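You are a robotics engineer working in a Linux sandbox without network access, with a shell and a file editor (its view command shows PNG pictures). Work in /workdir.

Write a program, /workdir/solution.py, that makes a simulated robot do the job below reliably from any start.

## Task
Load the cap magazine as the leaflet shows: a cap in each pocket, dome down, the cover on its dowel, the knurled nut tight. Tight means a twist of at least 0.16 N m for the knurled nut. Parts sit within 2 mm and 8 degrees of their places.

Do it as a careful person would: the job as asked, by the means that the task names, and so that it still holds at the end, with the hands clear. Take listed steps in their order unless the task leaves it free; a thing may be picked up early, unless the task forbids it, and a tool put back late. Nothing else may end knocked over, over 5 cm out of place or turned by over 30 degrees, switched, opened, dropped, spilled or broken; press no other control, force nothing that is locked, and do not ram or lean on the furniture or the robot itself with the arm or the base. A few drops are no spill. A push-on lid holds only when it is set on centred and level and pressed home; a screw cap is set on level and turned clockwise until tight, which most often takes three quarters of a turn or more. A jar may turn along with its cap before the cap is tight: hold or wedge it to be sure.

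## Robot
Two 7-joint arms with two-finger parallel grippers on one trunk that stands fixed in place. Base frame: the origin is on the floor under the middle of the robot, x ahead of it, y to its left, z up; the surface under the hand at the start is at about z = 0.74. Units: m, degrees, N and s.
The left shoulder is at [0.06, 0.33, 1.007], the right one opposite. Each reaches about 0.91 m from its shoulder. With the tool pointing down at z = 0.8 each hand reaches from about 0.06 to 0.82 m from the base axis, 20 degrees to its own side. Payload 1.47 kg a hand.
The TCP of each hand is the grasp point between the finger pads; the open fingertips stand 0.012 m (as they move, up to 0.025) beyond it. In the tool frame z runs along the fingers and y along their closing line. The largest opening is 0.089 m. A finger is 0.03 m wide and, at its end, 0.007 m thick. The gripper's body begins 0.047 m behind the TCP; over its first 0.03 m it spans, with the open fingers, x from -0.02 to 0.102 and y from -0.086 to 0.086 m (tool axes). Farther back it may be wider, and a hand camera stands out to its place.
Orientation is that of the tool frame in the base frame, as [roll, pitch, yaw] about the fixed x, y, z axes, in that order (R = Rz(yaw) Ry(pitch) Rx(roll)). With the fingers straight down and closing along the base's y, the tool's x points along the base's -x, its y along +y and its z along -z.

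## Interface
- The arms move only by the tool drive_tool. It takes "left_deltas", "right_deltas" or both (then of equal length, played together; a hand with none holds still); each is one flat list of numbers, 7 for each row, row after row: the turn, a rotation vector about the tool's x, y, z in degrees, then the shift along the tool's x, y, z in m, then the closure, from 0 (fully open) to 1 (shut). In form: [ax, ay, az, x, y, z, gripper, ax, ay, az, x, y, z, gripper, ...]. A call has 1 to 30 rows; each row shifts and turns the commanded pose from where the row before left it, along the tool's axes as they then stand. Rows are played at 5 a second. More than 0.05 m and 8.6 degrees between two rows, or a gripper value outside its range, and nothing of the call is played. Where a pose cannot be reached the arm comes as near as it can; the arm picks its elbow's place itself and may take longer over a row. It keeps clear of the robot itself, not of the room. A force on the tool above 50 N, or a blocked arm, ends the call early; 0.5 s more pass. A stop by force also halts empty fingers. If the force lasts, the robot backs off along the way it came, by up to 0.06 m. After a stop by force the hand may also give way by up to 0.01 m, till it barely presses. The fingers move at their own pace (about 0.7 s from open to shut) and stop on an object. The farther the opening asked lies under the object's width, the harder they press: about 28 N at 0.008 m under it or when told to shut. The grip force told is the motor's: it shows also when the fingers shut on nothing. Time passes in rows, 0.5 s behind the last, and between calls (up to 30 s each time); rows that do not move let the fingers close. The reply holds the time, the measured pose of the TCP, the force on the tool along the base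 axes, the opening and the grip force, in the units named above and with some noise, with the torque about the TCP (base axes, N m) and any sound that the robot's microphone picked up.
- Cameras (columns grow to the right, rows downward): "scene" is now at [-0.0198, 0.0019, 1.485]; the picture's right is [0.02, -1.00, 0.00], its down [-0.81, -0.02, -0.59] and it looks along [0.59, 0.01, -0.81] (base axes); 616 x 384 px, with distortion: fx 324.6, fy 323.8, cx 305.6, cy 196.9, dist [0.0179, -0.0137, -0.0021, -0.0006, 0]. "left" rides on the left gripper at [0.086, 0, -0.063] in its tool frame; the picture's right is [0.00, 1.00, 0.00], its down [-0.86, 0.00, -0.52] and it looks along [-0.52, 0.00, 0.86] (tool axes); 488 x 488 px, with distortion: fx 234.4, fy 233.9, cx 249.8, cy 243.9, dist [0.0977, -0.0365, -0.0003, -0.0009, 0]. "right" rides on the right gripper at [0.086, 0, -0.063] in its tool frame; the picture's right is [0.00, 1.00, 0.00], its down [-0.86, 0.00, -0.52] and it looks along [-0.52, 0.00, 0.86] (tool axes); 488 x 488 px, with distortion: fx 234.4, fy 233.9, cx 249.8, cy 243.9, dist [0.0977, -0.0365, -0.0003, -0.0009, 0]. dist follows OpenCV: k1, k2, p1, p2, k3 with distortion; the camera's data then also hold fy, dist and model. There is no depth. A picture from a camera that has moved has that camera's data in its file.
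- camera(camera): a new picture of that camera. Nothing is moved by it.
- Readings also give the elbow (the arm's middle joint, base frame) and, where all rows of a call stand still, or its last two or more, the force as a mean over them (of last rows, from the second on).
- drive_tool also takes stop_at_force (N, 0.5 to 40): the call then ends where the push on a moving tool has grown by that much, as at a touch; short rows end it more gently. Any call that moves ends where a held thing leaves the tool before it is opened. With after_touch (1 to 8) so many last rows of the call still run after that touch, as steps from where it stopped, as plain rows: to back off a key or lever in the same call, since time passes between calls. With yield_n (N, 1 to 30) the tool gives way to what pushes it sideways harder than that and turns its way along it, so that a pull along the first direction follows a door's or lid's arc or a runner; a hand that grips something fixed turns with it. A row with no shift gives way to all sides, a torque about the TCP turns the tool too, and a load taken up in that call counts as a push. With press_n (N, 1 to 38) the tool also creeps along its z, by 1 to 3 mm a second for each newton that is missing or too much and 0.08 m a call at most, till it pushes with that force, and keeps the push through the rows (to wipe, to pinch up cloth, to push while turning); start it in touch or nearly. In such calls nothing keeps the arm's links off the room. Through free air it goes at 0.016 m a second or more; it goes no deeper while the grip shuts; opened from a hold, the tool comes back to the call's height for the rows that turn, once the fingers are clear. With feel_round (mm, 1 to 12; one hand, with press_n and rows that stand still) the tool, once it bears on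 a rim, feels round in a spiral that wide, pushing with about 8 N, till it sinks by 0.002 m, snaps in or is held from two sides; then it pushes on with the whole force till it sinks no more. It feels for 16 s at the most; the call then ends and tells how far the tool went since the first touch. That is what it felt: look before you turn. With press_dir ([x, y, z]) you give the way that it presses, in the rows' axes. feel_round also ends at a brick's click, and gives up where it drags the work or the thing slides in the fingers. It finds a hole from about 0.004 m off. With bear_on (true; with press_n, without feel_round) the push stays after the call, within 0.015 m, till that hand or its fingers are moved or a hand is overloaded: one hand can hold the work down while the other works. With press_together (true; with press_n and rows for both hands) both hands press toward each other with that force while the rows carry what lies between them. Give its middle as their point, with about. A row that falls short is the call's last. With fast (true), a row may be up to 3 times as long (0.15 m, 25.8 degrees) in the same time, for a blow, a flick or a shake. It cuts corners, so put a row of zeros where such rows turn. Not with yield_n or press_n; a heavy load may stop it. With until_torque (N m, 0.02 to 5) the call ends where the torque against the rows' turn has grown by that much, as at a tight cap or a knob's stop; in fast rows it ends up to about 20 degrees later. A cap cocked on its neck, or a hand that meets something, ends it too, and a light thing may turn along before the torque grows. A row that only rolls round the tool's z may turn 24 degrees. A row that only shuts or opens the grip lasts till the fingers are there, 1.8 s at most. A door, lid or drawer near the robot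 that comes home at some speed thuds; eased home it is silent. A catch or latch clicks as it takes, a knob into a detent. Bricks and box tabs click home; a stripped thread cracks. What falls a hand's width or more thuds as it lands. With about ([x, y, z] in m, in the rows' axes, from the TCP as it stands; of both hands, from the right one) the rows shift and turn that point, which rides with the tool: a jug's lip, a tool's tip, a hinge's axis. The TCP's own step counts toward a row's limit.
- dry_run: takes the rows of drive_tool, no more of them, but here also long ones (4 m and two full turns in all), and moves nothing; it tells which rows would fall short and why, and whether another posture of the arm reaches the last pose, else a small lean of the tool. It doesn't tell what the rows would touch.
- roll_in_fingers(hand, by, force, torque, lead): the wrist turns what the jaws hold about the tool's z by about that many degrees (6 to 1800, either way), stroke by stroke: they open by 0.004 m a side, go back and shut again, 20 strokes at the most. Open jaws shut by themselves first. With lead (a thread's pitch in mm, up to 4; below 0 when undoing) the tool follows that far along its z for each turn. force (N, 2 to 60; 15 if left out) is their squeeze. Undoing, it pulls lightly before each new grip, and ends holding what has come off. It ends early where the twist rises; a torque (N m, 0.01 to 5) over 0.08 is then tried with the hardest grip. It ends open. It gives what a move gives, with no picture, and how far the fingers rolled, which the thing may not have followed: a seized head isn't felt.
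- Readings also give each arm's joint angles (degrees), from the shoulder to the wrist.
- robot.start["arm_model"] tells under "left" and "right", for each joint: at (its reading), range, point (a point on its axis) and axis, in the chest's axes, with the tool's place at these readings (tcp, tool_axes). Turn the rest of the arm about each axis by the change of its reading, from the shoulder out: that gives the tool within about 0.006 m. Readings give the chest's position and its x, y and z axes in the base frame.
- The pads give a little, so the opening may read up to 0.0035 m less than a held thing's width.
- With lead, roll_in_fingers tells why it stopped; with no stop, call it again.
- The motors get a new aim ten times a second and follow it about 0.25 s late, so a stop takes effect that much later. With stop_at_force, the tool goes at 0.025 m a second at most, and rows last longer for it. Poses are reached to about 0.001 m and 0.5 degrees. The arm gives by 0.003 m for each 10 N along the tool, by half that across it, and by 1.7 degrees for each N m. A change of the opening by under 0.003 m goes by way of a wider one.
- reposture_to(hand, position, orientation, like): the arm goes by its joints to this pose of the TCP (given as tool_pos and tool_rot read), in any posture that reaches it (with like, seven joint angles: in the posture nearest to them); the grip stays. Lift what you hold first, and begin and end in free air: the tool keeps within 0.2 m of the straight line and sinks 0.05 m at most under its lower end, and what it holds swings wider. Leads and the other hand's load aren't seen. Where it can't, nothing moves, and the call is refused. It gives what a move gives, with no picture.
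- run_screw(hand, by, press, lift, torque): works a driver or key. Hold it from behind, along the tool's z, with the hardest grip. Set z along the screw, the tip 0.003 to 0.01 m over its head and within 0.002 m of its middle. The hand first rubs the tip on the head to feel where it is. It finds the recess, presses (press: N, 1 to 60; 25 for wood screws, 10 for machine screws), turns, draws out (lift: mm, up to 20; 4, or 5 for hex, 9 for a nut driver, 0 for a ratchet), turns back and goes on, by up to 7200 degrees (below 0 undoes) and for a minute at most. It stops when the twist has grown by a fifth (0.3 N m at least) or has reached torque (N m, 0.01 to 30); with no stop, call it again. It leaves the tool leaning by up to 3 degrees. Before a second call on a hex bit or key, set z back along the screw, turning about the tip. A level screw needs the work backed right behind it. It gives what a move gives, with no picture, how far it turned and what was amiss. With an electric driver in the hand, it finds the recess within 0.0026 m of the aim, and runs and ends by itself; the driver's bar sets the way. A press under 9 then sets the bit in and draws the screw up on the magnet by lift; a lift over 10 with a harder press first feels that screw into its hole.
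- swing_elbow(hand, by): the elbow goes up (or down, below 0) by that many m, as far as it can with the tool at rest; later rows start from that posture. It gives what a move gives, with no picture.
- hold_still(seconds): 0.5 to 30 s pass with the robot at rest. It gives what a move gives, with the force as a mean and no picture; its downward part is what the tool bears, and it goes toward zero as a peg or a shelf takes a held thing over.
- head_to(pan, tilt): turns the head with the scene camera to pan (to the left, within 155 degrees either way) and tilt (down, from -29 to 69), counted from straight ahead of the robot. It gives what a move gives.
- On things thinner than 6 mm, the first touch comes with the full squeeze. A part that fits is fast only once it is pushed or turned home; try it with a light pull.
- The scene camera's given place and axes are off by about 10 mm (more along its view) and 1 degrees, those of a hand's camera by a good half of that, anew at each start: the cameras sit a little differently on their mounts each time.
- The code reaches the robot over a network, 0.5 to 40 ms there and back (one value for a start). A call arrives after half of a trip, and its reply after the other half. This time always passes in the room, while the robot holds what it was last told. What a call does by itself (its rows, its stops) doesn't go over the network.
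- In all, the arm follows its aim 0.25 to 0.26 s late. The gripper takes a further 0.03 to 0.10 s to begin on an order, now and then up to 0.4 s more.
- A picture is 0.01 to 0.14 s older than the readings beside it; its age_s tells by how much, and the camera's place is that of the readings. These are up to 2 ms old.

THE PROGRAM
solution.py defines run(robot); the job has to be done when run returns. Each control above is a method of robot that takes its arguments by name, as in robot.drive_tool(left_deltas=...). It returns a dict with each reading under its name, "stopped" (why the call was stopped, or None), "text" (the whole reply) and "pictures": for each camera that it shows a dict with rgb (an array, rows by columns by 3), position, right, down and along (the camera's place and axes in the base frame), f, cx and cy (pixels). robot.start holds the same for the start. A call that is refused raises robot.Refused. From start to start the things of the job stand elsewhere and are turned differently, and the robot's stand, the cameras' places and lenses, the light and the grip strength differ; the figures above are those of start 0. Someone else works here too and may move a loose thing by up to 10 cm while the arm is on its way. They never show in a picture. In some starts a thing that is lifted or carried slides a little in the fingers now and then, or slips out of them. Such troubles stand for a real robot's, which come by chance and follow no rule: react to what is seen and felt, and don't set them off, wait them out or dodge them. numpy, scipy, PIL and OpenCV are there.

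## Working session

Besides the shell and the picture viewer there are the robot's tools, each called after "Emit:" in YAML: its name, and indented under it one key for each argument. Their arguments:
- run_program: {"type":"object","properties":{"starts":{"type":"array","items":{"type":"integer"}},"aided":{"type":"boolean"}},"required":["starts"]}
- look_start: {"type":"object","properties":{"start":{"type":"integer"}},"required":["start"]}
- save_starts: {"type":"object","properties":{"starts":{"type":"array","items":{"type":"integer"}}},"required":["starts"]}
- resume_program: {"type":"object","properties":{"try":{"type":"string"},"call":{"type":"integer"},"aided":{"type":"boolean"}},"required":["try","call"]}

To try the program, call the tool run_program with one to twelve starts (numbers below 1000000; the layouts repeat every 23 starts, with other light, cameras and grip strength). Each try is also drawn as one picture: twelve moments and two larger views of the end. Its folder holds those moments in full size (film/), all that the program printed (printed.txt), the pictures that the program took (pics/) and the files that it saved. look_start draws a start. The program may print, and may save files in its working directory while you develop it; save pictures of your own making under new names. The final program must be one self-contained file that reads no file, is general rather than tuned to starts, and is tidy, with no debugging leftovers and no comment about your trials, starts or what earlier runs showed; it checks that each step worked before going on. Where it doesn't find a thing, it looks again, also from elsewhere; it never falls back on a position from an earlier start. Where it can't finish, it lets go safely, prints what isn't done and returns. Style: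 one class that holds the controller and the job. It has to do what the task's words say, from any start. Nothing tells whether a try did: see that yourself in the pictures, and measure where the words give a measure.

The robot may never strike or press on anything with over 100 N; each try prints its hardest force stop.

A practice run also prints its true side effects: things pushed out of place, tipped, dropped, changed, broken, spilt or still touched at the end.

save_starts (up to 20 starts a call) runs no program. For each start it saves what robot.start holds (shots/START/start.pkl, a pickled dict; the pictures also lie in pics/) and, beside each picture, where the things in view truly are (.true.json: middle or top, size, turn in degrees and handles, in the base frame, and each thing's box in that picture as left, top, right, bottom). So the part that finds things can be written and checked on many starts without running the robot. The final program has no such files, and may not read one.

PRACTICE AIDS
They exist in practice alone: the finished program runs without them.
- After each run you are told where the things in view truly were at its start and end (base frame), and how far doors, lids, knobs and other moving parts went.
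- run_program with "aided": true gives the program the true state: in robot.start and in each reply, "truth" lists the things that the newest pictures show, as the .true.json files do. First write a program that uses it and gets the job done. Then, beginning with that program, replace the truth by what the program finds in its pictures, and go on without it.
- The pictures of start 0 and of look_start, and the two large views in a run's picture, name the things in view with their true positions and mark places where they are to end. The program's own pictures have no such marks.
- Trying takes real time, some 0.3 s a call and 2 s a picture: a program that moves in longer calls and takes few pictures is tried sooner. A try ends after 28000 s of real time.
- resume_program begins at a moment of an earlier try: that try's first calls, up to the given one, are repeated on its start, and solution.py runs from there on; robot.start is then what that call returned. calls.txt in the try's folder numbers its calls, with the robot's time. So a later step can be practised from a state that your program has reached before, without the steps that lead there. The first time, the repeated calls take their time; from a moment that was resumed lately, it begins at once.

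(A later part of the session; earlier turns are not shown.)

```bash
cd /workdir && sed -n 380,740p core.py
```

```text
        tangents = np.cross([0, 0, -1 if hole else 1], points - [*middle, height]) / radius
        return points, self.normals(view, self.carry(pose, points), tangents @ pose[:3, :3].T)

    def silhouette(self, view, pose, rings, count=48):
        """Points on the outline of a convex turned body, and their outward normals in the picture."""
        points = np.vstack([self.ring(radius, height, 48) for radius, height in rings])
        pixels = self.project(view, self.carry(pose, points))
        hull = cv2.convexHull(pixels.astype(np.float32), returnPoints=False)[:, 0]
        following = np.roll(hull, -1)
        sides = pixels[following] - pixels[hull]
        lengths = np.linalg.norm(sides, axis=1) + 1e-9
        marks = (np.arange(count) + 0.5) * lengths.sum() / count
        side = np.searchsorted(np.cumsum(lengths), marks)
        share = (1 - (np.cumsum(lengths)[side] - marks) / lengths[side])[:, None]
        normals = np.stack([sides[side, 1], -sides[side, 0]], 1) / lengths[side, None]
        normals *= np.sign(((pixels[hull[side]] - pixels.mean(0)) * normals).sum(1))[:, None]
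        return points[hull[side]] * (1 - share) + points[following[side]] * share, normals

    def behind(self, view, pose, points, radius, height):
        """Which of a part's points are hidden by a boss of that size on its axis."""
        origin = self.carry(np.linalg.inv(pose), self.eye(view)[0])
        rise = (height - points[:, 2:]) / (origin[2] - points[:, 2:])
        ways = points + (origin - points) * rise * np.linspace(0, 1, 5)[:, None, None]
        return (np.hypot(ways[..., 0], ways[..., 1]) < radius).any(0)

    def magazine_edges(self, view, pose):
        origin = self.carry(np.linalg.inv(pose), self.eye(view)[0])
        edges = []
        for out in np.array([[1, 0, 0], [0, 1, 0], [-1, 0, 0], [0, -1, 0]]):
            along, half = np.cross([0, 0, 1], out), np.array([*PLATE_HALF, 0])
            points = [*PLATE_MIDDLE, PLATE_TOP] + half * (out + np.linspace(-0.85, 0.85, 30)[:, None] * along)
            free = ((origin - points) @ out < 0.012) & ~self.behind(view, pose, points, 0.06, DISH_RIM)
            free &= np.hypot(points[:, 0] - 0.085, points[:, 1]) > 0.035
            normals = self.normals(view, self.carry(pose, points), pose[:3, :3] @ along)
            edges.append((points[free], normals[free]))
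        points, normals = self.circle_edge(view, pose, DISH_RADIUS, DISH_RIM, 48)
        backdrop = points + (points - origin) * (DISH_RIM - PLATE_TOP) / (origin[2] - DISH_RIM)
        free = (np.abs(backdrop[:, :2] - PLATE_MIDDLE) < PLATE_HALF - 0.004).all(1) & (points[:, 0] < 0.038)
        free &= ((origin - points)[:, :2] * points[:, :2]).sum(1) < 0
        return edges + [(points[free], -normals[free])]

    def edges_of(self, kind, view, pose):
        """A thing's visible edges: points in its frame, and normals along which its colour ends."""
        if kind == 'magazine':
            edges = self.magazine_edges(view, pose)
        elif kind == 'rotor':
            edges = [self.circle_edge(view, pose, DISC_RADIUS, DISC_TOP, 48)]
            for pocket, angle in enumerate(POCKET_ANGLES):
                if pocket not in self.filled:
                    middle = POCKET_AT * np.array([np.cos(angle), np.sin(angle)])
                    edges.append(self.circle_edge(view, pose, POCKET_RADIUS, DISC_TOP, 16, middle, True))
            free = [~self.behind(view, pose, points, 0.016, 0.031) for points, _ in edges]
            edges = [(points[keep], normals[keep]) for (points, normals), keep in zip(edges, free)]
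        elif kind == 'cover':
            edges = [self.circle_edge(view, pose, 0.017, 0.016, 48),
                     self.circle_edge(view, pose, 0.0046, 0.016, 16, hole=True),
                     self.circle_edge(view, pose, 0.0095, 0.0045, 24, (DOWEL_AT, 0))]
        else:
            radius, top = PARTS[kind].rings[-1]
            edges = [self.circle_edge(view, pose, radius, top, 32),
                     self.circle_edge(view, pose, {'cap': 0.0061, 'nut': 0.0044}[kind], top, 24, hole=True)]
        points, normals = (np.vstack(column) for column in zip(*edges))
        seen = self.in_view(view, self.carry(pose, points), -0.0008 if kind == 'cap' else 0.001)
        return points[seen], normals[seen]

    @staticmethod
    def find_edges(image, pixels, normals, reach):
        """How far along each normal the image falls most steeply, and where it does fall."""
        steps = np.arange(-reach - 2, reach + 2.01, 0.5)
        probes = pixels[:, None] + steps[:, None] * normals[:, None]
        values = map_coordinates(image, [probes[..., 1], probes[..., 0]], order=1, mode='nearest')
        fall = -2 * gaussian_filter1d(values, 1.5, axis=1, order=1)[:, 3:-3]
        best = np.clip(fall.argmax(1), 1, fall.shape[1] - 2)
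        before, peak, after = (fall[np.arange(len(best)), best + k] for k in (-1, 0, 1))
        found = (peak >= before) & (peak >= after) & (peak > 0.03)
        return steps[3:-3][best] + 0.25 * (before - after) / np.minimum(before - 2 * peak + after, -1e-9), found

    def fit(self, kind, views, place, spread, reaches=(6, 3, 2)):
        """Fits a thing's edges to pictures. place(values) gives its pose; the values are expected
        within spread of zero. Gives the values and the share of the edges that were matched."""
        spread = np.array(spread, float)
        values, matched = np.zeros(len(spread)), 0.0
        for reach in reaches:
            pose, marks, expected = place(values), [], 0
            for view in views:
                points, normals = self.edges_of(kind, view, pose)
                if len(points):
                    pixels = self.project(view, self.carry(pose, points))
                    image = view.blue if kind in ('rotor', 'magazine') else view.warm
                    offsets, found = self.find_edges(image, pixels, normals, reach)
                    targets = (pixels * normals).sum(1) + offsets
                    marks.append((view, points[found], normals[found], targets[found]))
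                    expected += len(points)
            if sum(len(mark[1]) for mark in marks) < 8:
                return values, 0.0

            def misfit(scaled):
                pose = place(scaled * spread)
                return np.concatenate([(self.project(view, self.carry(pose, points)) * normals).sum(1) - targets
                                       for view, points, normals, targets in marks])

            def cost(scaled):
                scale = max(0.4, reach / 4)
                errors = misfit(scaled) / scale
                return np.r_[scale * np.sign(errors) * np.sqrt(np.log1p(errors ** 2)), 0.5 * scaled]

            scaled = least_squares(cost, values / spread, max_nfev=20).x
            values, matched = scaled * spread, (np.abs(misfit(scaled)) < 1).sum() / expected
        return values, matched

    # ------------------------------------------------------------------ finding the magazine

    def spot_magazine(self, view, near, within):
        """The magazine's rough pose: a blue plate round a grey dish."""
        cell = 0.002
        colour, valid, places = self.from_above(view, near, within + 0.12, BENCH_GUESS + PLATE_TOP, cell)
        blue = np.clip(-self.warmth(colour), 0, 0.15) * valid * (self.warmth(colour) > -0.38) * (colour.min(2) < 1.8)
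        origin = self.eye(view)[0]
        dish = (near[:2] - origin[:2]) * (DISH_RIM - PLATE_TOP) / (origin[2] - BENCH_GUESS - DISH_RIM)
        x, y = np.mgrid[-60:61, -60:61] * cell
        best, pose = 0.03, None
        for turn in np.radians(np.arange(-44, 45, 2)):
            across = np.maximum(np.abs(x * np.cos(turn) + y * np.sin(turn) - PLATE_MIDDLE[0]) - PLATE_HALF[0],
                                np.abs(y * np.cos(turn) - x * np.sin(turn)) - PLATE_HALF[1])
            grey, around = np.hypot(x - dish[0], y - dish[1]) < 0.06, (across > 0) & (across < 0.02)
            plate = (across < 0) & ~grey
            kernel = plate / plate.sum() - 0.5 * grey / grey.sum() - 0.5 * around / around.sum()
            score = cv2.filter2D(blue.astype(np.float32), -1, kernel.astype(np.float32))[60:-60, 60:-60]
            if score.max() > best:
                best = score.max()
                at = places[60:-60, 60:-60][np.unravel_index(score.argmax(), score.shape)]
                pose = self.pose([*at[:2], BENCH_GUESS], turn)
        return pose

    def find_magazine(self):
        for pan, tilt in ((0, 52), (20, 48), (-20, 48), (0, 62)):
            self.ask('head_to', pan=pan, tilt=tilt)
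            pose = self.spot_magazine(self.look('scene'), np.array([0.55, 0.0]), 0.35)
            if pose is not None:
                self.magazine = dict.fromkeys(HANDS, pose)
                return
        raise RuntimeError('the magazine was not found')

    def camera_over(self, hand, point, height, roll=0.0, tilt=np.radians(30)):
        """The tool's pose that puts its camera that high over a point."""
        axes = self.attitude(self.bearing(hand, point) + roll, tilt)
        camera = np.array([*point[:2], self.magazine[hand][2, 3] + height])
        return self.within_reach(hand, self.pose(camera - axes @ CAMERA_MOUNT, axes=axes))

    def calibrate(self, hand):
        """Views the magazine from all sides: that gives its pose and the camera's true mount."""
        self.travel(hand, self.camera_over(hand, self.magazine[hand][:3, 3], 0.26))
        views = [self.look(hand)]
        rough = self.spot_magazine(views[0], self.magazine[hand][:3, 3], 0.08)
        if rough is None:
            raise RuntimeError('the %s camera does not see the magazine' % hand)
        self.magazine[hand] = rough
        for roll, tilt, aside, height in ((-60, 0, 0.07, 0.2), (-135, 0, 0.07, 0.2), (-60, 25, 0, 0.22),
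                                          (0, -12, 0.08, 0.19), (60, 25, 0, 0.22), (135, 0, 0.07, 0.2),
                                          (60, 0, 0.07, 0.2)):
            heading = self.bearing(hand, rough[:3, 3]) + np.radians(roll)
            point = rough[:2, 3] + aside * np.array([np.cos(heading), np.sin(heading)])
            self.travel(hand, self.camera_over(hand, point, height, np.radians(roll), np.radians(tilt)))
            views.append(self.look(hand))

        def place(values):
            self.mount_error[hand] = values[4:]
            return rough @ self.pose(values[:3], values[3])

        values, matched = self.fit('magazine', views, place, [0.01, 0.01, 0.005, 0.05] + [0.005] * 3 + [0.01] * 3,
                                   (14, 9, 5, 3, 2))
        self.magazine[hand] = place(values)
        if matched < 0.6:
            raise RuntimeError('the magazine could not be measured with the %s camera' % hand)

    # ------------------------------------------------------------------ finding the parts

    def on_bench(self, hand, point):
        """Whether a loose part can lie at the point: on the bench, before the leaflet."""
        x, y, _ = self.carry(np.linalg.inv(self.magazine[hand]), point)
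        if self.leaflet is not None:
            behind, aside, _ = self.carry(np.linalg.inv(self.leaflet.pose), point)
            if behind > 0 and abs(aside) < self.leaflet.half + 0.04:
                return False
        return -0.42 < x < 0.32 and abs(y) < 0.65

    def blobs(self, view, mask, height):
        """The patches of a mask that lie wholly in view: place, true area and mean colour."""
        origin, axes = self.eye(view)
        count, labels, boxes, middles = cv2.connectedComponentsWithStats(mask.astype(np.uint8))
        found = []
        for label in range(1, count):
            left, top, width, tall, size = boxes[label]
            if size < 10 or min(left, top) < 1 or left + width >= mask.shape[1]:
                continue
            patch = labels[top:top + tall, left:left + width] == label
            hull = cv2.convexHull(np.argwhere(patch)[:, ::-1].astype(np.int32))[:, 0] + [left, top]
            moments = cv2.moments(hull.astype(np.float32))
            if moments['m00'] < 4:
                continue
            at = self.on_level(view, [moments['m10'] / moments['m00'], moments['m01'] / moments['m00']], height)[0]
            depth = (at - origin) @ axes[:, 2]
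            area = moments['m00'] * (depth / view.f) ** 2 * depth / np.linalg.norm(at - origin)
            colour = view.colour[top:top + tall, left:left + width][patch].mean(0)
            if self.on_bench(view.camera, at):
                found.append(Record(at=at, area=area * 1e6, colour=colour, pixels=hull))
        return found

    def sightings(self, view):
        """The loose parts that a hand camera's picture shows, with their rough poses."""
        bench = self.magazine[view.camera][2, 3]
        colour = cv2.GaussianBlur(view.colour, (0, 0), 0.7)
        warmth = self.warmth(colour)
        gold = colour[..., 1] - colour[..., 2] > 0.52 * (colour[..., 0] - colour[..., 2])
        found = []

        def note(kind, at, turn=0.0):
            found.append(Record(kind=kind, pose=self.pose([*at[:2], bench], turn)))

        plate = [[*(PLATE_MIDDLE + (PLATE_HALF + 0.003) * [x, y]), z] for z in (0, PLATE_TOP)
                 for x in np.linspace(-1, 1, 5) for y in np.linspace(-1, 1, 5)]
        plate = self.project(view, self.carry(self.magazine[view.camera], plate)).astype(np.int32)
        blue = cv2.fillConvexPoly((warmth < -0.22).astype(np.uint8), cv2.convexHull(plate), 0)
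        for blob in self.blobs(view, blue, bench + 0.012):
            if 4500 < blob.area < 11500 and blob.colour[2] > 0.7:
                note('rotor', blob.at)
        for blob in self.blobs(view, (warmth > 0.15) & ~gold, bench + 0.012):
            if 120 < blob.area < 900 and blob.colour[1] - blob.colour[2] > 0.12 * (blob.colour[0] - blob.colour[2]):
                note('cap', blob.at)
        yellow = self.blobs(view, (warmth > 0.2) & gold, bench + 0.009)
        bosses = sorted((blob for blob in yellow if 480 < blob.area < 1600),
                        key=lambda blob: -self.warmth(blob.colour))
        eyes = [self.on_level(view, blob.pixels, bench + 0.0045).mean(0) for blob in yellow if 90 < blob.area < 420]
        for boss in bosses:
            mates = [eye for eye in eyes if abs(np.linalg.norm((eye - boss.at)[:2]) - DOWEL_AT) < 0.008]
            if mates and not any(thing.kind == 'cover' for thing in found):
                note('cover', boss.at, np.arctan2(*(mates[0] - boss.at)[1::-1]))
            elif self.warmth(boss.colour) < 0.56 or boss.colour[0] < 1.7:
                note('nut', boss.at)
        spindle = self.magazine[view.camera][:2, 3]
        return [thing for thing in found if np.linalg.norm(thing.pose[:2, 3] - spindle) > 0.085]

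    def update(self, view):
        """Brings the list of loose parts up to date with a picture; gives those that it shows."""
        fresh, seen = self.sightings(view), []
        held = [held.thing for held in self.held.values()]
        for thing in [thing for thing in self.things if not any(thing is other for other in held)]:
            middle = self.middle_of(thing)
            same = [new for new in fresh if new.kind == thing.kind
                    and (thing.kind != 'cap' or np.linalg.norm((self.middle_of(new) - middle)[:2]) < 0.014)]
            if same:
                new = min(same, key=lambda new: np.linalg.norm(self.middle_of(new) - middle))
                fresh = [other for other in fresh if other is not new]
                turn = self.turn_of(new.pose if thing.kind == 'cover' else thing.pose)
                thing.pose = self.pose(new.pose[:3, 3], turn)
                seen.append(thing)
            elif self.in_view(view, self.carry(thing.pose, self.part_points(thing.kind)), 0.004).all() \
                    and np.linalg.norm(middle - view.position) < 0.4 and not self.overlooked(view, middle):
                self.things = [other for other in self.things if other is not thing]
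        self.things += fresh
        return seen + fresh

    def overlooked(self, view, point):
        """Whether the magazine may stand between the camera and a point."""
        magazine = self.magazine[view.camera]
        return self.behind(view, magazine, self.carry(np.linalg.inv(magazine), [point]), 0.08, 0.075)[0]

    def spot_furniture(self, views):
        """Finds the pale things that stay put: the tray and the foot of the leaflet."""
        magazine, cell = self.magazine[views[0].camera], 0.003
        votes, tries = 0, 0
        for view in views:
            colour, valid, places = self.from_above(view, magazine[:2, 3], 0.6, magazine[2, 3] + 0.008, cell)
            votes = votes + valid * (colour.min(2) > 1.35) * (np.abs(self.warmth(colour)) < 0.17)
            tries = tries + valid
        pale = (votes > 0.6 * tries) & (np.hypot(*(places[..., :2] - magazine[:2, 3]).transpose(2, 0, 1)) > 0.09)
        pale = cv2.morphologyEx(pale.astype(np.uint8), cv2.MORPH_CLOSE, np.ones((3, 3)))
        count, labels = cv2.connectedComponents(pale)
        for label in range(1, count):
            patch = places[labels == label][:, :2]
            if len(patch) * cell ** 2 < 0.005:
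                continue
            middle, size, turn = cv2.minAreaRect(patch.astype(np.float32))
            if max(size) < 0.25 and self.on_bench(views[0].camera, [*middle, 0]) and min(size) > 0.05:
                self.tray = Record(pose=self.pose([*middle, 0], np.radians(turn)), half=np.array(size) / 2 + cell)
            elif max(size) > 0.3 and abs(middle[1] - magazine[1, 3]) < 0.3 and middle[0] > magazine[0, 3]:
                hull = cv2.convexHull(patch.astype(np.float32))[:, 0]
                sides = [(start, end) for start, end in zip(hull, np.roll(hull, -1, 0))
                         if end[1] - start[1] < -abs(end[0] - start[0])]
                start, end = max(sides, key=lambda side: side[0][1] - side[1][1])
                foot = self.pose([*start, 0], np.arctan2(end[0] - start[0], start[1] - end[1]))
                behind, aside, _ = self.carry(np.linalg.inv(foot), np.c_[patch, patch[:, 0] * 0]).T
                ends = np.array([aside[behind < 0.03].min(), aside[behind < 0.03].max()])
                self.leaflet = Record(pose=foot @ self.pose([-cell, ends.mean(), 0]), half=np.ptp(ends) / 2)

    def survey(self, hand, spots=((0.03, 0.0), (-0.02, 0.27), (-0.24, 0.25))):
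        """Pictures of the hand's half of the bench, from above."""
        views = []
        for ahead, aside in spots:
            point = self.carry(self.magazine[hand], [ahead, aside * SIDE[hand], 0])
            self.travel(hand, self.camera_over(hand, point, 0.34))
            views.append(self.look(hand))
        return views

    def pin_turn(self, view, pose):
        """Turns a rotor's pose by whole pockets, so that its two pin holes lie on its y axis."""
        def blue(turn):
            holes = np.vstack([self.ring(0.0015, DISC_TOP, 6, (0, side * PIN_AT)) for side in (1, -1)])
            turned = pose @ self.pose(turn=turn)
            points = self.carry(turned, holes)
            free = ~self.behind(view, turned, holes, 0.015, 0.03) & self.in_view(view, points)
            column, row = self.project(view, points[free]).T
            return map_coordinates(view.blue, [row, column], order=1).mean() if free.any() else np.inf
        return pose @ self.pose(turn=min(np.radians([0, 45, 90, 135]), key=blue))

    def pocket_turn(self, view, pose):
        """Turns a rotor's rough pose till its pockets lie on the dark spots of the picture."""
        points = self.ring(POCKET_AT, DISC_TOP, 96)
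        column, row = self.project(view, self.carry(pose, points)).T
        blue = map_coordinates(view.blue, [row, column], order=1)
        seen = self.in_view(view, self.carry(pose, points))
        wave = ((blue - np.median(blue)) * seen * np.exp(8j * np.arctan2(points[:, 1], points[:, 0]))).sum()
        return pose @ self.pose(turn=np.angle(wave) / 8)

    def measure(self, thing, views):
        """Refines the pose of a part that stands on the bench; gives how well its edges match."""
        rough = self.pocket_turn(views[-1], thing.pose) if thing.kind == 'rotor' else thing.pose

        def place(values):
            return rough @ self.pose(values[:3], 0 if PARTS[thing.kind].round else values[3])

        values, matched = self.fit(thing.kind, views, place, [0.005, 0.005, 0.0002, 0.1], (7, 4, 2.5, 2))
        pose = place(values)
        if thing.kind == 'rotor':
            pose = self.pin_turn(views[-1], pose)
            pose = pose @ self.pose(turn=np.pi * (pose[:3, 0] @ thing.pose[:3, 0] < 0))
        thing.pose = pose
        return matched

    def sits(self, kind, view, seat):
        """Whether the picture shows a part of that kind down on its seat in the magazine."""
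        seat = self.magazine[view.camera] @ seat
        values, matched = self.fit(kind, [view], lambda values: seat @ self.pose(values[:3], values[3]),
                                   [0.0004, 0.0004, 0.002, 0.02], (5, 3, 2))
        self.note('sits', kind, values * 1000, round(matched, 2))
        return matched > 0.5 and np.abs(values[:3]).max() < 0.002

    # ------------------------------------------------------------------ planning grips

    def grip_pose(self, thing, heading, tilt):
        """The tool's pose that grips a standing part, its fingers' lowest corner at the part's floor."""
        part, axes = PARTS[thing.kind], self.attitude(heading, tilt)
        toward_corner = np.clip(tilt / np.radians(20), -1, 1) * (0.008 if thing.kind == 'cap' else 0.006)
        height = part.floor + (0.015 - abs(toward_corner)) * abs(np.sin(tilt))
        pinch = thing.pose[:3, 3] + [0, 0, height]
        return self.pose(pinch - axes @ [-toward_corner, 0, self.tip_length(part.width)], axes=axes)

    def effort(self, hand, tool, points, ignore, above):
        """How awkward a pose is, with the way down to it from above; infinite if it cannot be had."""
        spare, roll = self.strain(hand, tool)
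        spare = min(spare, self.strain(hand, self.shifted(tool, [0, 0, above]))[0])
```

```bash
cd /workdir && sed -n 740,1100p core.py; cat tail.py; cat tmp/mkres.py; cat tmp/dev.py; cat tmp/a10.py
```

```text
        spare = min(spare, self.strain(hand, self.shifted(tool, [0, 0, above]))[0])
        if spare < 0.012 or abs(roll) > np.radians(150):
            return np.inf
        points = self.carry(tool, points)
        room = self.clearance(hand, points, ignore)
        if room < 0.0008 or points[:, 2].min() < self.magazine[hand][2, 3] + 0.001:
            return np.inf
        return 0.006 / min(room, 0.02) + 0.03 / min(spare, 0.1) + 0.15 * roll ** 2

    def plan(self, thing, goals, hands=HANDS, tilts=(0, 12, 22, 32)):
        """The easiest hand, grip and goal that take a part straight to one of the goals."""
        part, best = PARTS[thing.kind], None
        wide, narrow = self.gripper_points(part.width + 0.012), self.gripper_points(part.width + 0.0045)
        for hand in hands:
            for tilt in np.radians(tilts):
                grips = [self.grip_pose(thing, heading, tilt) for heading in np.radians(np.arange(0, 360, 15))]
                grips = sorted(((self.effort(hand, grip, wide, thing, 0.05), index, grip)
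                                for index, grip in enumerate(grips)))
                for cost, _, grip in grips[:1] if thing.kind in ('cap', 'nut') else grips:
                    cost += 3 * tilt + (0.4 if hand in self.parked else 0)
                    in_tool = np.linalg.inv(grip) @ thing.pose
                    for goal in goals(hand, in_tool) if cost < np.inf else ():
                        if best is None or cost < best.cost:
                            total = cost + self.effort(hand, goal.pose @ np.linalg.inv(in_tool), narrow, thing, 0.06)
                            if total < (np.inf if best is None else best.cost):
                                best = Record(cost=total, hand=hand, heading=self.angles_of(grip)[0],
                                              tilt=tilt, goal=goal)
        return best

    def spun(self, pose, in_tool, heading):
        """A round part's pose, turned about its axis so that the tool that holds it has the heading."""
        tool = pose @ np.linalg.inv(in_tool)
        return pose @ self.pose(turn=heading - np.arctan2(tool[0, 1], -tool[1, 1]))

    def free_spots(self, thing):
        """Goals on open bench, easy for both hands, to set a part down and take it anew."""
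        magazine = self.magazine['left']
        outline = self.ring(PARTS[thing.kind].radius + 0.035 + 0.018 * (thing.kind == 'cover'), 0, 24)
        outline = np.vstack([outline, outline * 0.6, outline * 0.2])
        spots = [np.array([x, y, magazine[2, 3]]) for x in np.arange(0.36, 0.64, 0.025)
                 for y in np.arange(-0.3, 0.31, 0.025)
                 if max(np.hypot(x - 0.06, y - side * 0.33) for side in (1, -1)) < 0.68]
        spots = [spot for spot in spots if self.clearance('left', outline + spot, thing) > 0]
        spots.sort(key=lambda spot: np.linalg.norm(spot - thing.pose[:3, 3]))

        def goals(hand, in_tool):
            for spot in spots[:12:4]:
                for heading in self.bearing(hand, spot) + np.radians([0, -45, 45]):
                    seat = self.pose([*spot[:2], self.magazine[hand][2, 3]])
                    yield Record(pose=self.spun(seat, in_tool, heading), place='bench', entry=0.0, press=0.001, enough=0.003)
        return goals

    # ------------------------------------------------------------------ handling

    def holds(self, hand):
        return -0.0045 < self.opening(hand) - PARTS[self.held[hand].thing.kind].width < 0.002

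    def pick(self, thing, plan):
        """Looks at the part twice on the way down to it and grips it; tells whether it is held."""
        hand, part, views = plan.hand, PARTS[thing.kind], []
        planned = thing.pose.copy()
        self.set_fingers(hand, FULL_OPENING)
        for back, above in ((0.03, 0.055), (0.0, part.top - part.floor + 0.016)):
            grip = self.grip_pose(thing, plan.heading, plan.tilt)
            tool = self.shifted(grip, [0, 0, above] - back * grip[:3, 2])
            if views:
                self.set_fingers(hand, part.width + 0.012)
            if not self.travel(hand, self.within_reach(hand, tool, 0.008)):
                return False
            views.append(self.look(hand))
            if len(views) == 1 and not any(thing is other for other in self.update(views[0])):
                return False
            if self.measure(thing, views[-1:]) < 0.5 or not self.still_at(thing, planned):
                return False
        first = thing.pose.copy()
        if self.measure(thing, views) < 0.5 or np.linalg.norm((thing.pose - first)[:2, 3]) > 0.001:
            thing.pose = first
        grip = self.grip_pose(thing, plan.heading, plan.tilt)
        if self.clearance(hand, self.carry(grip, self.gripper_points(part.width + 0.012)), thing) < 0:
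            return False
        over = self.shifted(grip, [0, 0, part.top - part.floor + 0.004])
        self.settle(hand, over, 0.001)
        if self.move(hand, grip, step=0.005, stop_at_force=5) or not self.settle(hand, grip, 0.0008):
            self.move(hand, over)
            return False
        self.set_fingers(hand, 0)
        in_tool = np.linalg.inv(self.tool(hand)) @ thing.pose
        in_tool[1, 3] = 0
        self.held[hand] = Record(thing=thing, in_tool=in_tool)
        if not self.holds(hand):
            self.let_go(hand)
            return False
        self.move(hand, self.shifted(self.tool(hand), [0, 0, 0.032]), step=0.011)
        return True

    def still_at(self, thing, pose):
        change = np.linalg.inv(pose) @ thing.pose
        return np.linalg.norm(change[:2, 3]) < 0.012 and abs(self.turn_of(change)) < np.radians(8)

    def let_go(self, hand, rise=0.035):
        """Opens the fingers a little and draws them up off the part."""
        held = self.held.pop(hand)
        pose = self.tool(hand) @ held.in_tool
        held.thing.pose = self.pose([*pose[:2, 3], self.magazine[hand][2, 3]], self.turn_of(pose))
        self.set_fingers(hand, PARTS[held.thing.kind].width + 0.0045)
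        self.move(hand, self.shifted(self.tool(hand), [0, 0, rise]), step=0.007)

    def check_hold(self, hand, view):
        """Measures how the part sits in the fingers now; gives how well its edges match."""
        held = self.held[hand]
        start, tip = held.in_tool, self.pose([0, 0, 0.02])

        def in_tool(values):
            slide = self.pose(values[:3], axes=cv2.Rodrigues(np.array([0, values[3], 0]))[0])
            return tip @ slide @ np.linalg.inv(tip) @ start @ self.pose(turn=values[4])

        values, matched = self.fit(held.thing.kind, [view], lambda values: view.tool @ in_tool(values),
                                   [0.001, 0.0003, 0.001, 0.03, 0.02], (7, 4, 2.5, 2))
        self.note('hold', held.thing.kind, values * 1000, round(matched, 2), self.opening(hand))
        if not PARTS[held.thing.kind].round or np.abs(values[:3]).max() > 0.002:
            held.in_tool = in_tool(values)
        return matched

    def note(self, *a):
        pass

    def height_over(self, hand, goal):
        return (self.tool(hand) @ self.held[hand].in_tool - goal.pose)[2, 3]

    def put(self, hand, goal):
        """Carries the held part over the goal and lowers it; tells whether it went all the way."""
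        held = self.held[hand]
        entry = self.shifted(goal.pose, [0, 0, goal.entry + 0.003])
        if not self.holds(hand):
            return False
        if not self.travel(hand, self.shifted(entry, [0, 0, 0.012]) @ np.linalg.inv(held.in_tool)):
            return False
        if not self.holds(hand) or self.check_hold(hand, self.look(hand)) < 0.4:
            return False
        self.settle(hand, entry @ np.linalg.inv(held.in_tool))
        for _ in range(4):
            here = self.tool(hand)
            way = self.height_over(hand, goal) + goal.press
            stopped = self.move(hand, self.shifted(here, [0, 0, -way]), step=0.003, stop_at_force=10)
            self.note('put', goal.place, stopped and stopped[:17], (self.tool(hand) @ held.in_tool - goal.pose)[:3, 3] * 1000, self.now[hand + '_wrist_force'])
            if not self.holds(hand):
                return False
            if self.height_over(hand, goal) < goal.enough:
                return True
            reply = self.ask('drive_tool', **{hand + '_deltas': ([0.0] * 6 + [self.closure[hand]]) * 2},
                             press_n=8, feel_round=3, press_dir=(-here[2, :3]).tolist())
            self.note('feel', reply['text'].split('head pan')[1][20:], (self.tool(hand) @ held.in_tool - goal.pose)[:3, 3] * 1000)
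        self.move(hand, entry @ np.linalg.inv(held.in_tool), step=0.005)
        return False

    def put_aside(self, hand):
        """Sets the held part down on open bench; if it has left the fingers, looks for it."""
        held = self.held[hand]
        if self.holds(hand):
            points = self.gripper_points(PARTS[held.thing.kind].width + 0.0045)
            goal = min(self.free_spots(held.thing)(hand, held.in_tool),
                       key=lambda goal: self.effort(hand, goal.pose @ np.linalg.inv(held.in_tool), points, held.thing, 0.06))
            down = goal.pose @ np.linalg.inv(held.in_tool)
            self.travel(hand, self.shifted(down, [0, 0, 0.025]))
            self.move(hand, self.shifted(down, [0, 0, -0.002]), step=0.003, stop_at_force=4)
        if self.holds(hand):
            self.let_go(hand)
            return
        self.note('lost', held.thing.kind, self.tool(hand)[:3, 3], self.opening(hand))
        del self.held[hand]
        self.things = [other for other in self.things if other is not held.thing]
        self.set_fingers(hand, FULL_OPENING)
        for point in (self.tool(hand)[:3, 3], held.thing.pose[:3, 3]):
            self.travel(hand, self.camera_over(hand, point, 0.28))
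            self.update(self.look(hand))

    def bring(self, kind, goals, tilts=(0, 12, 22, 32)):
        """Takes a part to one of its goals, by way of the open bench where one grip will not do."""
        for _ in range(6):
            thing = self.find(kind)
            plan = self.plan(thing, goals, tilts=tilts) or self.plan(thing, self.free_spots(thing))
            if plan is None:
                raise RuntimeError('the %s cannot be reached' % kind)
            self.note('plan', thing.kind, thing.pose[:2, 3], plan.hand, np.degrees([plan.heading, plan.tilt]), plan.goal.place, plan.cost)
            if not self.pick(thing, plan):
                self.note('pick failed')
            elif not self.put(plan.hand, plan.goal):
                self.note('put failed')
                self.put_aside(plan.hand)
            elif plan.goal.place == 'bench':
                self.let_go(plan.hand)
            else:
                self.things = [other for other in self.things if other is not thing]
                return plan.hand, plan.goal
        raise RuntimeError('the %s could not be put in' % kind)

    def find(self, kind):
        """A loose part of that kind; if none is known, the bench is searched again."""
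        for hand in (*HANDS, None):
            things = [thing for thing in self.things if thing.kind == kind]
            if things:
                return things[0]
            for view in self.survey(hand) if hand else ():
                self.update(view)
        raise RuntimeError('no %s was found' % kind)

    # ------------------------------------------------------------------ the job

    def take_stock(self):
        for hand in HANDS:
            self.park(hand)
        self.find_magazine()
        views = []
        for hand in HANDS[::-1]:
            self.calibrate(hand)
            views += self.survey(hand)
        self.spot_furniture(views)
        for view in views:
            for thing in self.update(view):
                if thing.kind == 'rotor':
                    self.measure(thing, [view])

    def fit_rotor(self):
        seat = self.pose([0, 0, DISH_FLOOR])

        def goals(hand, in_tool):
            for turn in (0, np.pi):
                yield Record(pose=self.magazine[hand] @ seat @ self.pose(turn=turn), place='spindle',
                             entry=SPINDLE_TOP - DISH_FLOOR, press=0.001, enough=0.002)

        hand, goal = self.bring('rotor', goals)
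        self.let_go(hand, 0.05)
        self.rotor = seat
        if not self.sits('rotor', self.look(hand), seat):
            self.note('NOT SEATED')

    def pocket(self, number):
        angle = POCKET_ANGLES[number]
        return self.pose([POCKET_AT * np.cos(angle), POCKET_AT * np.sin(angle), DISH_FLOOR])

    def load_cap(self, pockets):
        def goals(hand, in_tool):
            lowest = self.carry(np.linalg.inv(in_tool), self.gripper_points(0.016))[:, 2].min()
            lift = max(0.0005, DISC_TOP + 0.002 - lowest)
            for pocket in pockets:
                seat = self.shifted(self.magazine[hand] @ self.pocket(pocket), [0, 0, lift])
                for across in np.radians([90, -90, 80, -80, 100, -100]):
                    heading = self.turn_of(seat) + POCKET_ANGLES[pocket] + across
                    yield Record(pose=self.spun(seat, in_tool, heading), place='pocket', pocket=pocket,
                                 entry=DISC_TOP - lift, press=0.0, enough=0.006 - lift)

        hand, goal = self.bring('cap', goals)
        self.let_go(hand)
        self.filled.add(goal.pocket)
        if not self.sits('cap', self.look(hand), self.pocket(goal.pocket)):
            self.note('NOT SEATED')

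    def fit_cover(self):
        seat = self.pose([0, 0, DISH_FLOOR + 0.030])

        def goals(hand, in_tool):
            yield Record(pose=self.magazine[hand] @ seat, place='spindle', entry=SPINDLE_TOP - seat[2, 3],
                         press=0.001, enough=0.002)

        hand, goal = self.bring('cover', goals)
        self.let_go(hand)
        self.covered = True
        if not self.sits('cover', self.look(hand), seat):
            self.note('NOT SEATED')

    def fit_nut(self):
        def goals(hand, in_tool):
            seat = self.magazine[hand] @ self.pose([0, 0, SPINDLE_TOP - 0.002])
            for heading in self.bearing(hand, seat[:3, 3]) + np.radians([0, -45, 45]):
                yield Record(pose=self.spun(seat, in_tool, heading), place='thread', entry=0.002, press=0.002,
                             enough=0.001)

        hand, goal = self.bring('nut', goals, tilts=(0,))
        self.look(hand)
        for _ in range(5):
            reply = self.ask('roll_in_fingers', hand=hand, by=1440, force=20, torque=NUT_TORQUE, lead=THREAD_PITCH)
            self.note('roll', self.tool(hand)[:3, 3] * 1000, self.now[hand + '_joint angles'][6])
            if reply['stopped']:
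                break
        self.closure[hand] = 1 - self.opening(hand) / FULL_OPENING
        self.held.pop(hand)
        self.move(hand, self.shifted(self.tool(hand), [0, 0, 0.035]), step=0.01)
        if not self.sits('nut', self.look(hand), self.pose([0, 0, DISH_FLOOR + 0.046])):
            self.note('NOT SEATED')
        half = self.pose(turn=np.radians(self.now[hand + '_joint angles'][6]) / 12)
        self.move(hand, *(self.tool(hand) @ np.linalg.matrix_power(half, count) for count in range(1, 7)))

    def run(self):
        try:
            self.take_stock()
            self.fit_rotor()
            for group in ({7, 0, 1, 6}, {2, 3, 4, 5}):
                while group - self.filled:
                    self.load_cap(sorted(group - self.filled))
            self.fit_cover()
            self.fit_nut()
        except RuntimeError as trouble:
            print('Not done:', trouble)
        for hand in HANDS:
            self.park(hand)


def run(robot):
    MagazineLoader(robot).run()


# ---- development logging
import pickle, time, traceback
np.set_printoptions(suppress=True, precision=3, linewidth=200)
DEBUG_PICS = True


class Dev(MagazineLoader):
    def __init__(self, robot):
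        super().__init__(robot)
        self.log, self.calls, self.t0, self.lines = [], 0, time.time(), []

    def ask(self, control, **arguments):
        reply = super().ask(control, **arguments)
        self.calls += 1
        odd = {k: v for k, v in reply.items() if not k.startswith(('left', 'right', 'chest', 'head', 'text', 'truth', 'clock', 'pictures', 'stopped', 'taken'))}
        if odd or (reply.get('stopped') and 'stop_at_force' not in arguments):
            self.note('reply', control, reply.get('stopped'), odd)
        return reply

    def note(self, *a):
        self.lines.append(' '.join(str(x) for x in (self.calls, len(self.log), self.now['clock'], *a)))

    def look(self, camera):
        view = super().look(camera)
        stack = [f.name for f in traceback.extract_stack()[-4:-1]]
        state = {k: v for k, v in self.__dict__.items() if k not in ('robot', 'log', 'lines')}
        state['now'] = {k: v for k, v in self.now.items() if k not in ('pictures', 'arm_model', 'text')}
        self.log.append(dict(cam=camera, stack=stack, pic=self.now['pictures'][camera], state=pickle.dumps(state)))
        return view

    def pick(self, thing, plan):
        ok = super().pick(thing, plan)
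        if ok and DEBUG_PICS: self.look(plan.hand)
        return ok

    def calibrate(self, hand):
        super().calibrate(hand)
        self.note('calib', hand, self.magazine[hand][:3, 3] * 1000, np.degrees(self.turn_of(self.magazine[hand])).round(2), self.mount_error[hand] * 1000)

    def take_stock(self):
        super().take_stock()
        self.note('tray', self.tray and (self.tray.pose[:2, 3], self.tray.half), 'leaflet', self.leaflet and (self.leaflet.pose[:2, 3], np.degrees(self.turn_of(self.leaflet.pose)).round(), round(self.leaflet.half, 3)))
        self.note('things', [(t.kind, *t.pose[:2, 3].round(3).tolist()) for t in self.things])

    def measure(self, thing, views):
        m = super().measure(thing, views)
        if m < 0.7: self.note('measure', thing.kind, len(views), (thing.pose[:3, 3] * 1000).round(1), np.degrees(self.turn_of(thing.pose)).round(1), round(m, 2))
        return m


def run(robot):
    job = Dev(robot)
    try:
        job.run()
    except BaseException:
        job.lines.append(traceback.format_exc())
        print(traceback.format_exc()[-600:])
    pickle.dump(job.log, open('log.pkl', 'wb'))
    open('notes.txt', 'w').write('\n'.join(job.lines) + '\n')
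    print('real', round(time.time() - job.t0), 'pics', len(job.log))
"""usage: mkres.py RUN PIC body.py -> writes solution.py that resumes at that picture's state; prints the call number"""
import sys, pickle, base64, glob, zlib
run, pic, body = sys.argv[1], int(sys.argv[2]), open(sys.argv[3]).read()
d = glob.glob(f'/workdir/runs/{run}*')[0]
L = pickle.load(open(d + '/log.pkl', 'rb'))
cams = [l.split()[0] for l in open(d + '/calls.txt') if l.split() and l.split()[-1] == 'camera']
cams = cams[len(cams) - len(L):]
state = pickle.loads(L[pic]['state']); state.pop('now'); state.pop('t0', None); state['calls'] = int(cams[pic])
src = open('/workdir/core.py').read() + open('/workdir/tail.py').read()
src += '\n\nimport base64, zlib\nSTATE = %r\n' % base64.b64encode(zlib.compress(pickle.dumps(state))).decode()
src += 'def resume(job):\n    job.__dict__.update(pickle.loads(zlib.decompress(base64.b64decode(STATE))))\n    self = job\n'
src += ''.join('    ' + l + '\n' for l in body.splitlines())
src += 'Dev.run = resume\n'
open('/workdir/solution.py', 'w').write(src)
print('try', d.split('/')[-1], 'call', cams[pic])
import sys, pickle, types, importlib
sys.path.insert(0,'/workdir'); sys.path.insert(0,'/workdir/tmp')
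import numpy as np, cv2, glob
import core
from vis import sheet
np.set_printoptions(suppress=True, precision=3, linewidth=200)
def load(run):
    return pickle.load(open(glob.glob(f'/workdir/runs/{run}*')[0]+'/log.pkl','rb'))
class Fake:
    start={}
    def camera(s,camera): return {'pictures':{camera:s.pic}}
def at(L,i,state=None):
    """job in the state at picture `state` (default i), and the view of picture i"""
    f=Fake(); j=core.MagazineLoader(f); j.__dict__.update(pickle.loads(L[i]['state'])); f.pic=L[i]['pic']
    v=j.look(L[i]['cam'])
    if state is not None: j.__dict__.update(pickle.loads(L[state]['state']))
    return j,v
def overlay(j,v,items,k=3,box=None,pad=25):
    im=cv2.resize(v.rgb,None,fx=k,fy=k,interpolation=cv2.INTER_CUBIC); allp=[]
    for kind,pose in items:
        p,n=j.edges_of(kind,v,pose); uv=j.project(v,j.carry(pose,p)); allp.append(uv)
        for u in uv: cv2.circle(im,tuple(np.round((u+.5)*k-.5).astype(int)),1,(0,255,0),-1)
    if box is None:
        uv=np.vstack(allp); box=np.clip([*(uv.min(0)-pad),*(uv.max(0)+pad)],0,488).astype(int)
    return im[box[1]*k:box[3]*k,box[0]*k:box[2]*k]
from dev import *
def posture(j,hand,tool):
    along=tool[:3,2]; hub=forearm=tool[:3,3]-0.247*along-j.shoulder(hand)
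    for _ in range(5):
        out=forearm-(forearm@along)*along; out/=np.linalg.norm(out)+1e-9
        wrist=hub-0.076*out; d=np.linalg.norm(wrist)
        slope=np.arcsin(wrist[2]/d)-np.arccos(min(1,(d*d+0.0347)/(0.7024*d)))-0.2225
        forearm=np.r_[np.cos(slope)*wrist[:2]/np.hypot(*wrist[:2]),np.sin(slope)]
    return 0.649-d,np.degrees(np.arccos(forearm@along)),np.degrees(np.arctan2(out@tool[:3,1],out@tool[:3,0]))
L=load('012_start3')
for i in list(range(1,24))+list(range(24,71,3)):
    st=pickle.loads(L[i]['state']); j=core.MagazineLoader(Fake()); j.__dict__.update(st); h=L[i]['cam']
    t=j.tool(h); print(i,h,np.degrees(j.angles_of(t)).round(),np.round(posture(j,h,t),2),round(j.strain(h,t)[0],3),st['now'][h+'_joint angles'])
spot=np.array([.5,-.36,.74])
for roll,tilt in ((0,0),(90,0),(90,-25),(90,66),(45,66),(0,57),(0,25),(120,66),(150,-25)):
    ax=j.attitude(j.bearing('right',spot)+np.radians(roll),np.radians(tilt)); print(roll,tilt,np.round(posture(j,'right',j.pose(spot+[0,0,.01]-ax[:,2]*.025,axes=ax)),2))
ims=[]
for i in (66,67,68,69):
    j,v=at(L,i); uv=j.project(v,[.593,.305,.748])[0].astype(int)
    ims.append(v.rgb[uv[1]-25:uv[1]+25,uv[0]-25:uv[0]+25])
sheet(ims,4,'/workdir/tmp/o.png',8)
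```

```bash
cd /workdir && cp core.py tmp/core_v2.py && cat core.py tail.py > solution.py && ls runs && nproc && free -g | head -2
```

```text
002_start1
004_start0
005_start0
006_start0
007_start0
008_start0
009_start0
010_start0
011_start0
012_start1
012_start2
012_start3
012_start4
012_start5
012_start6
013_start3
2
               total        used        free      shared  buff/cache   available
Mem:               3           0           3           0           0           3
```

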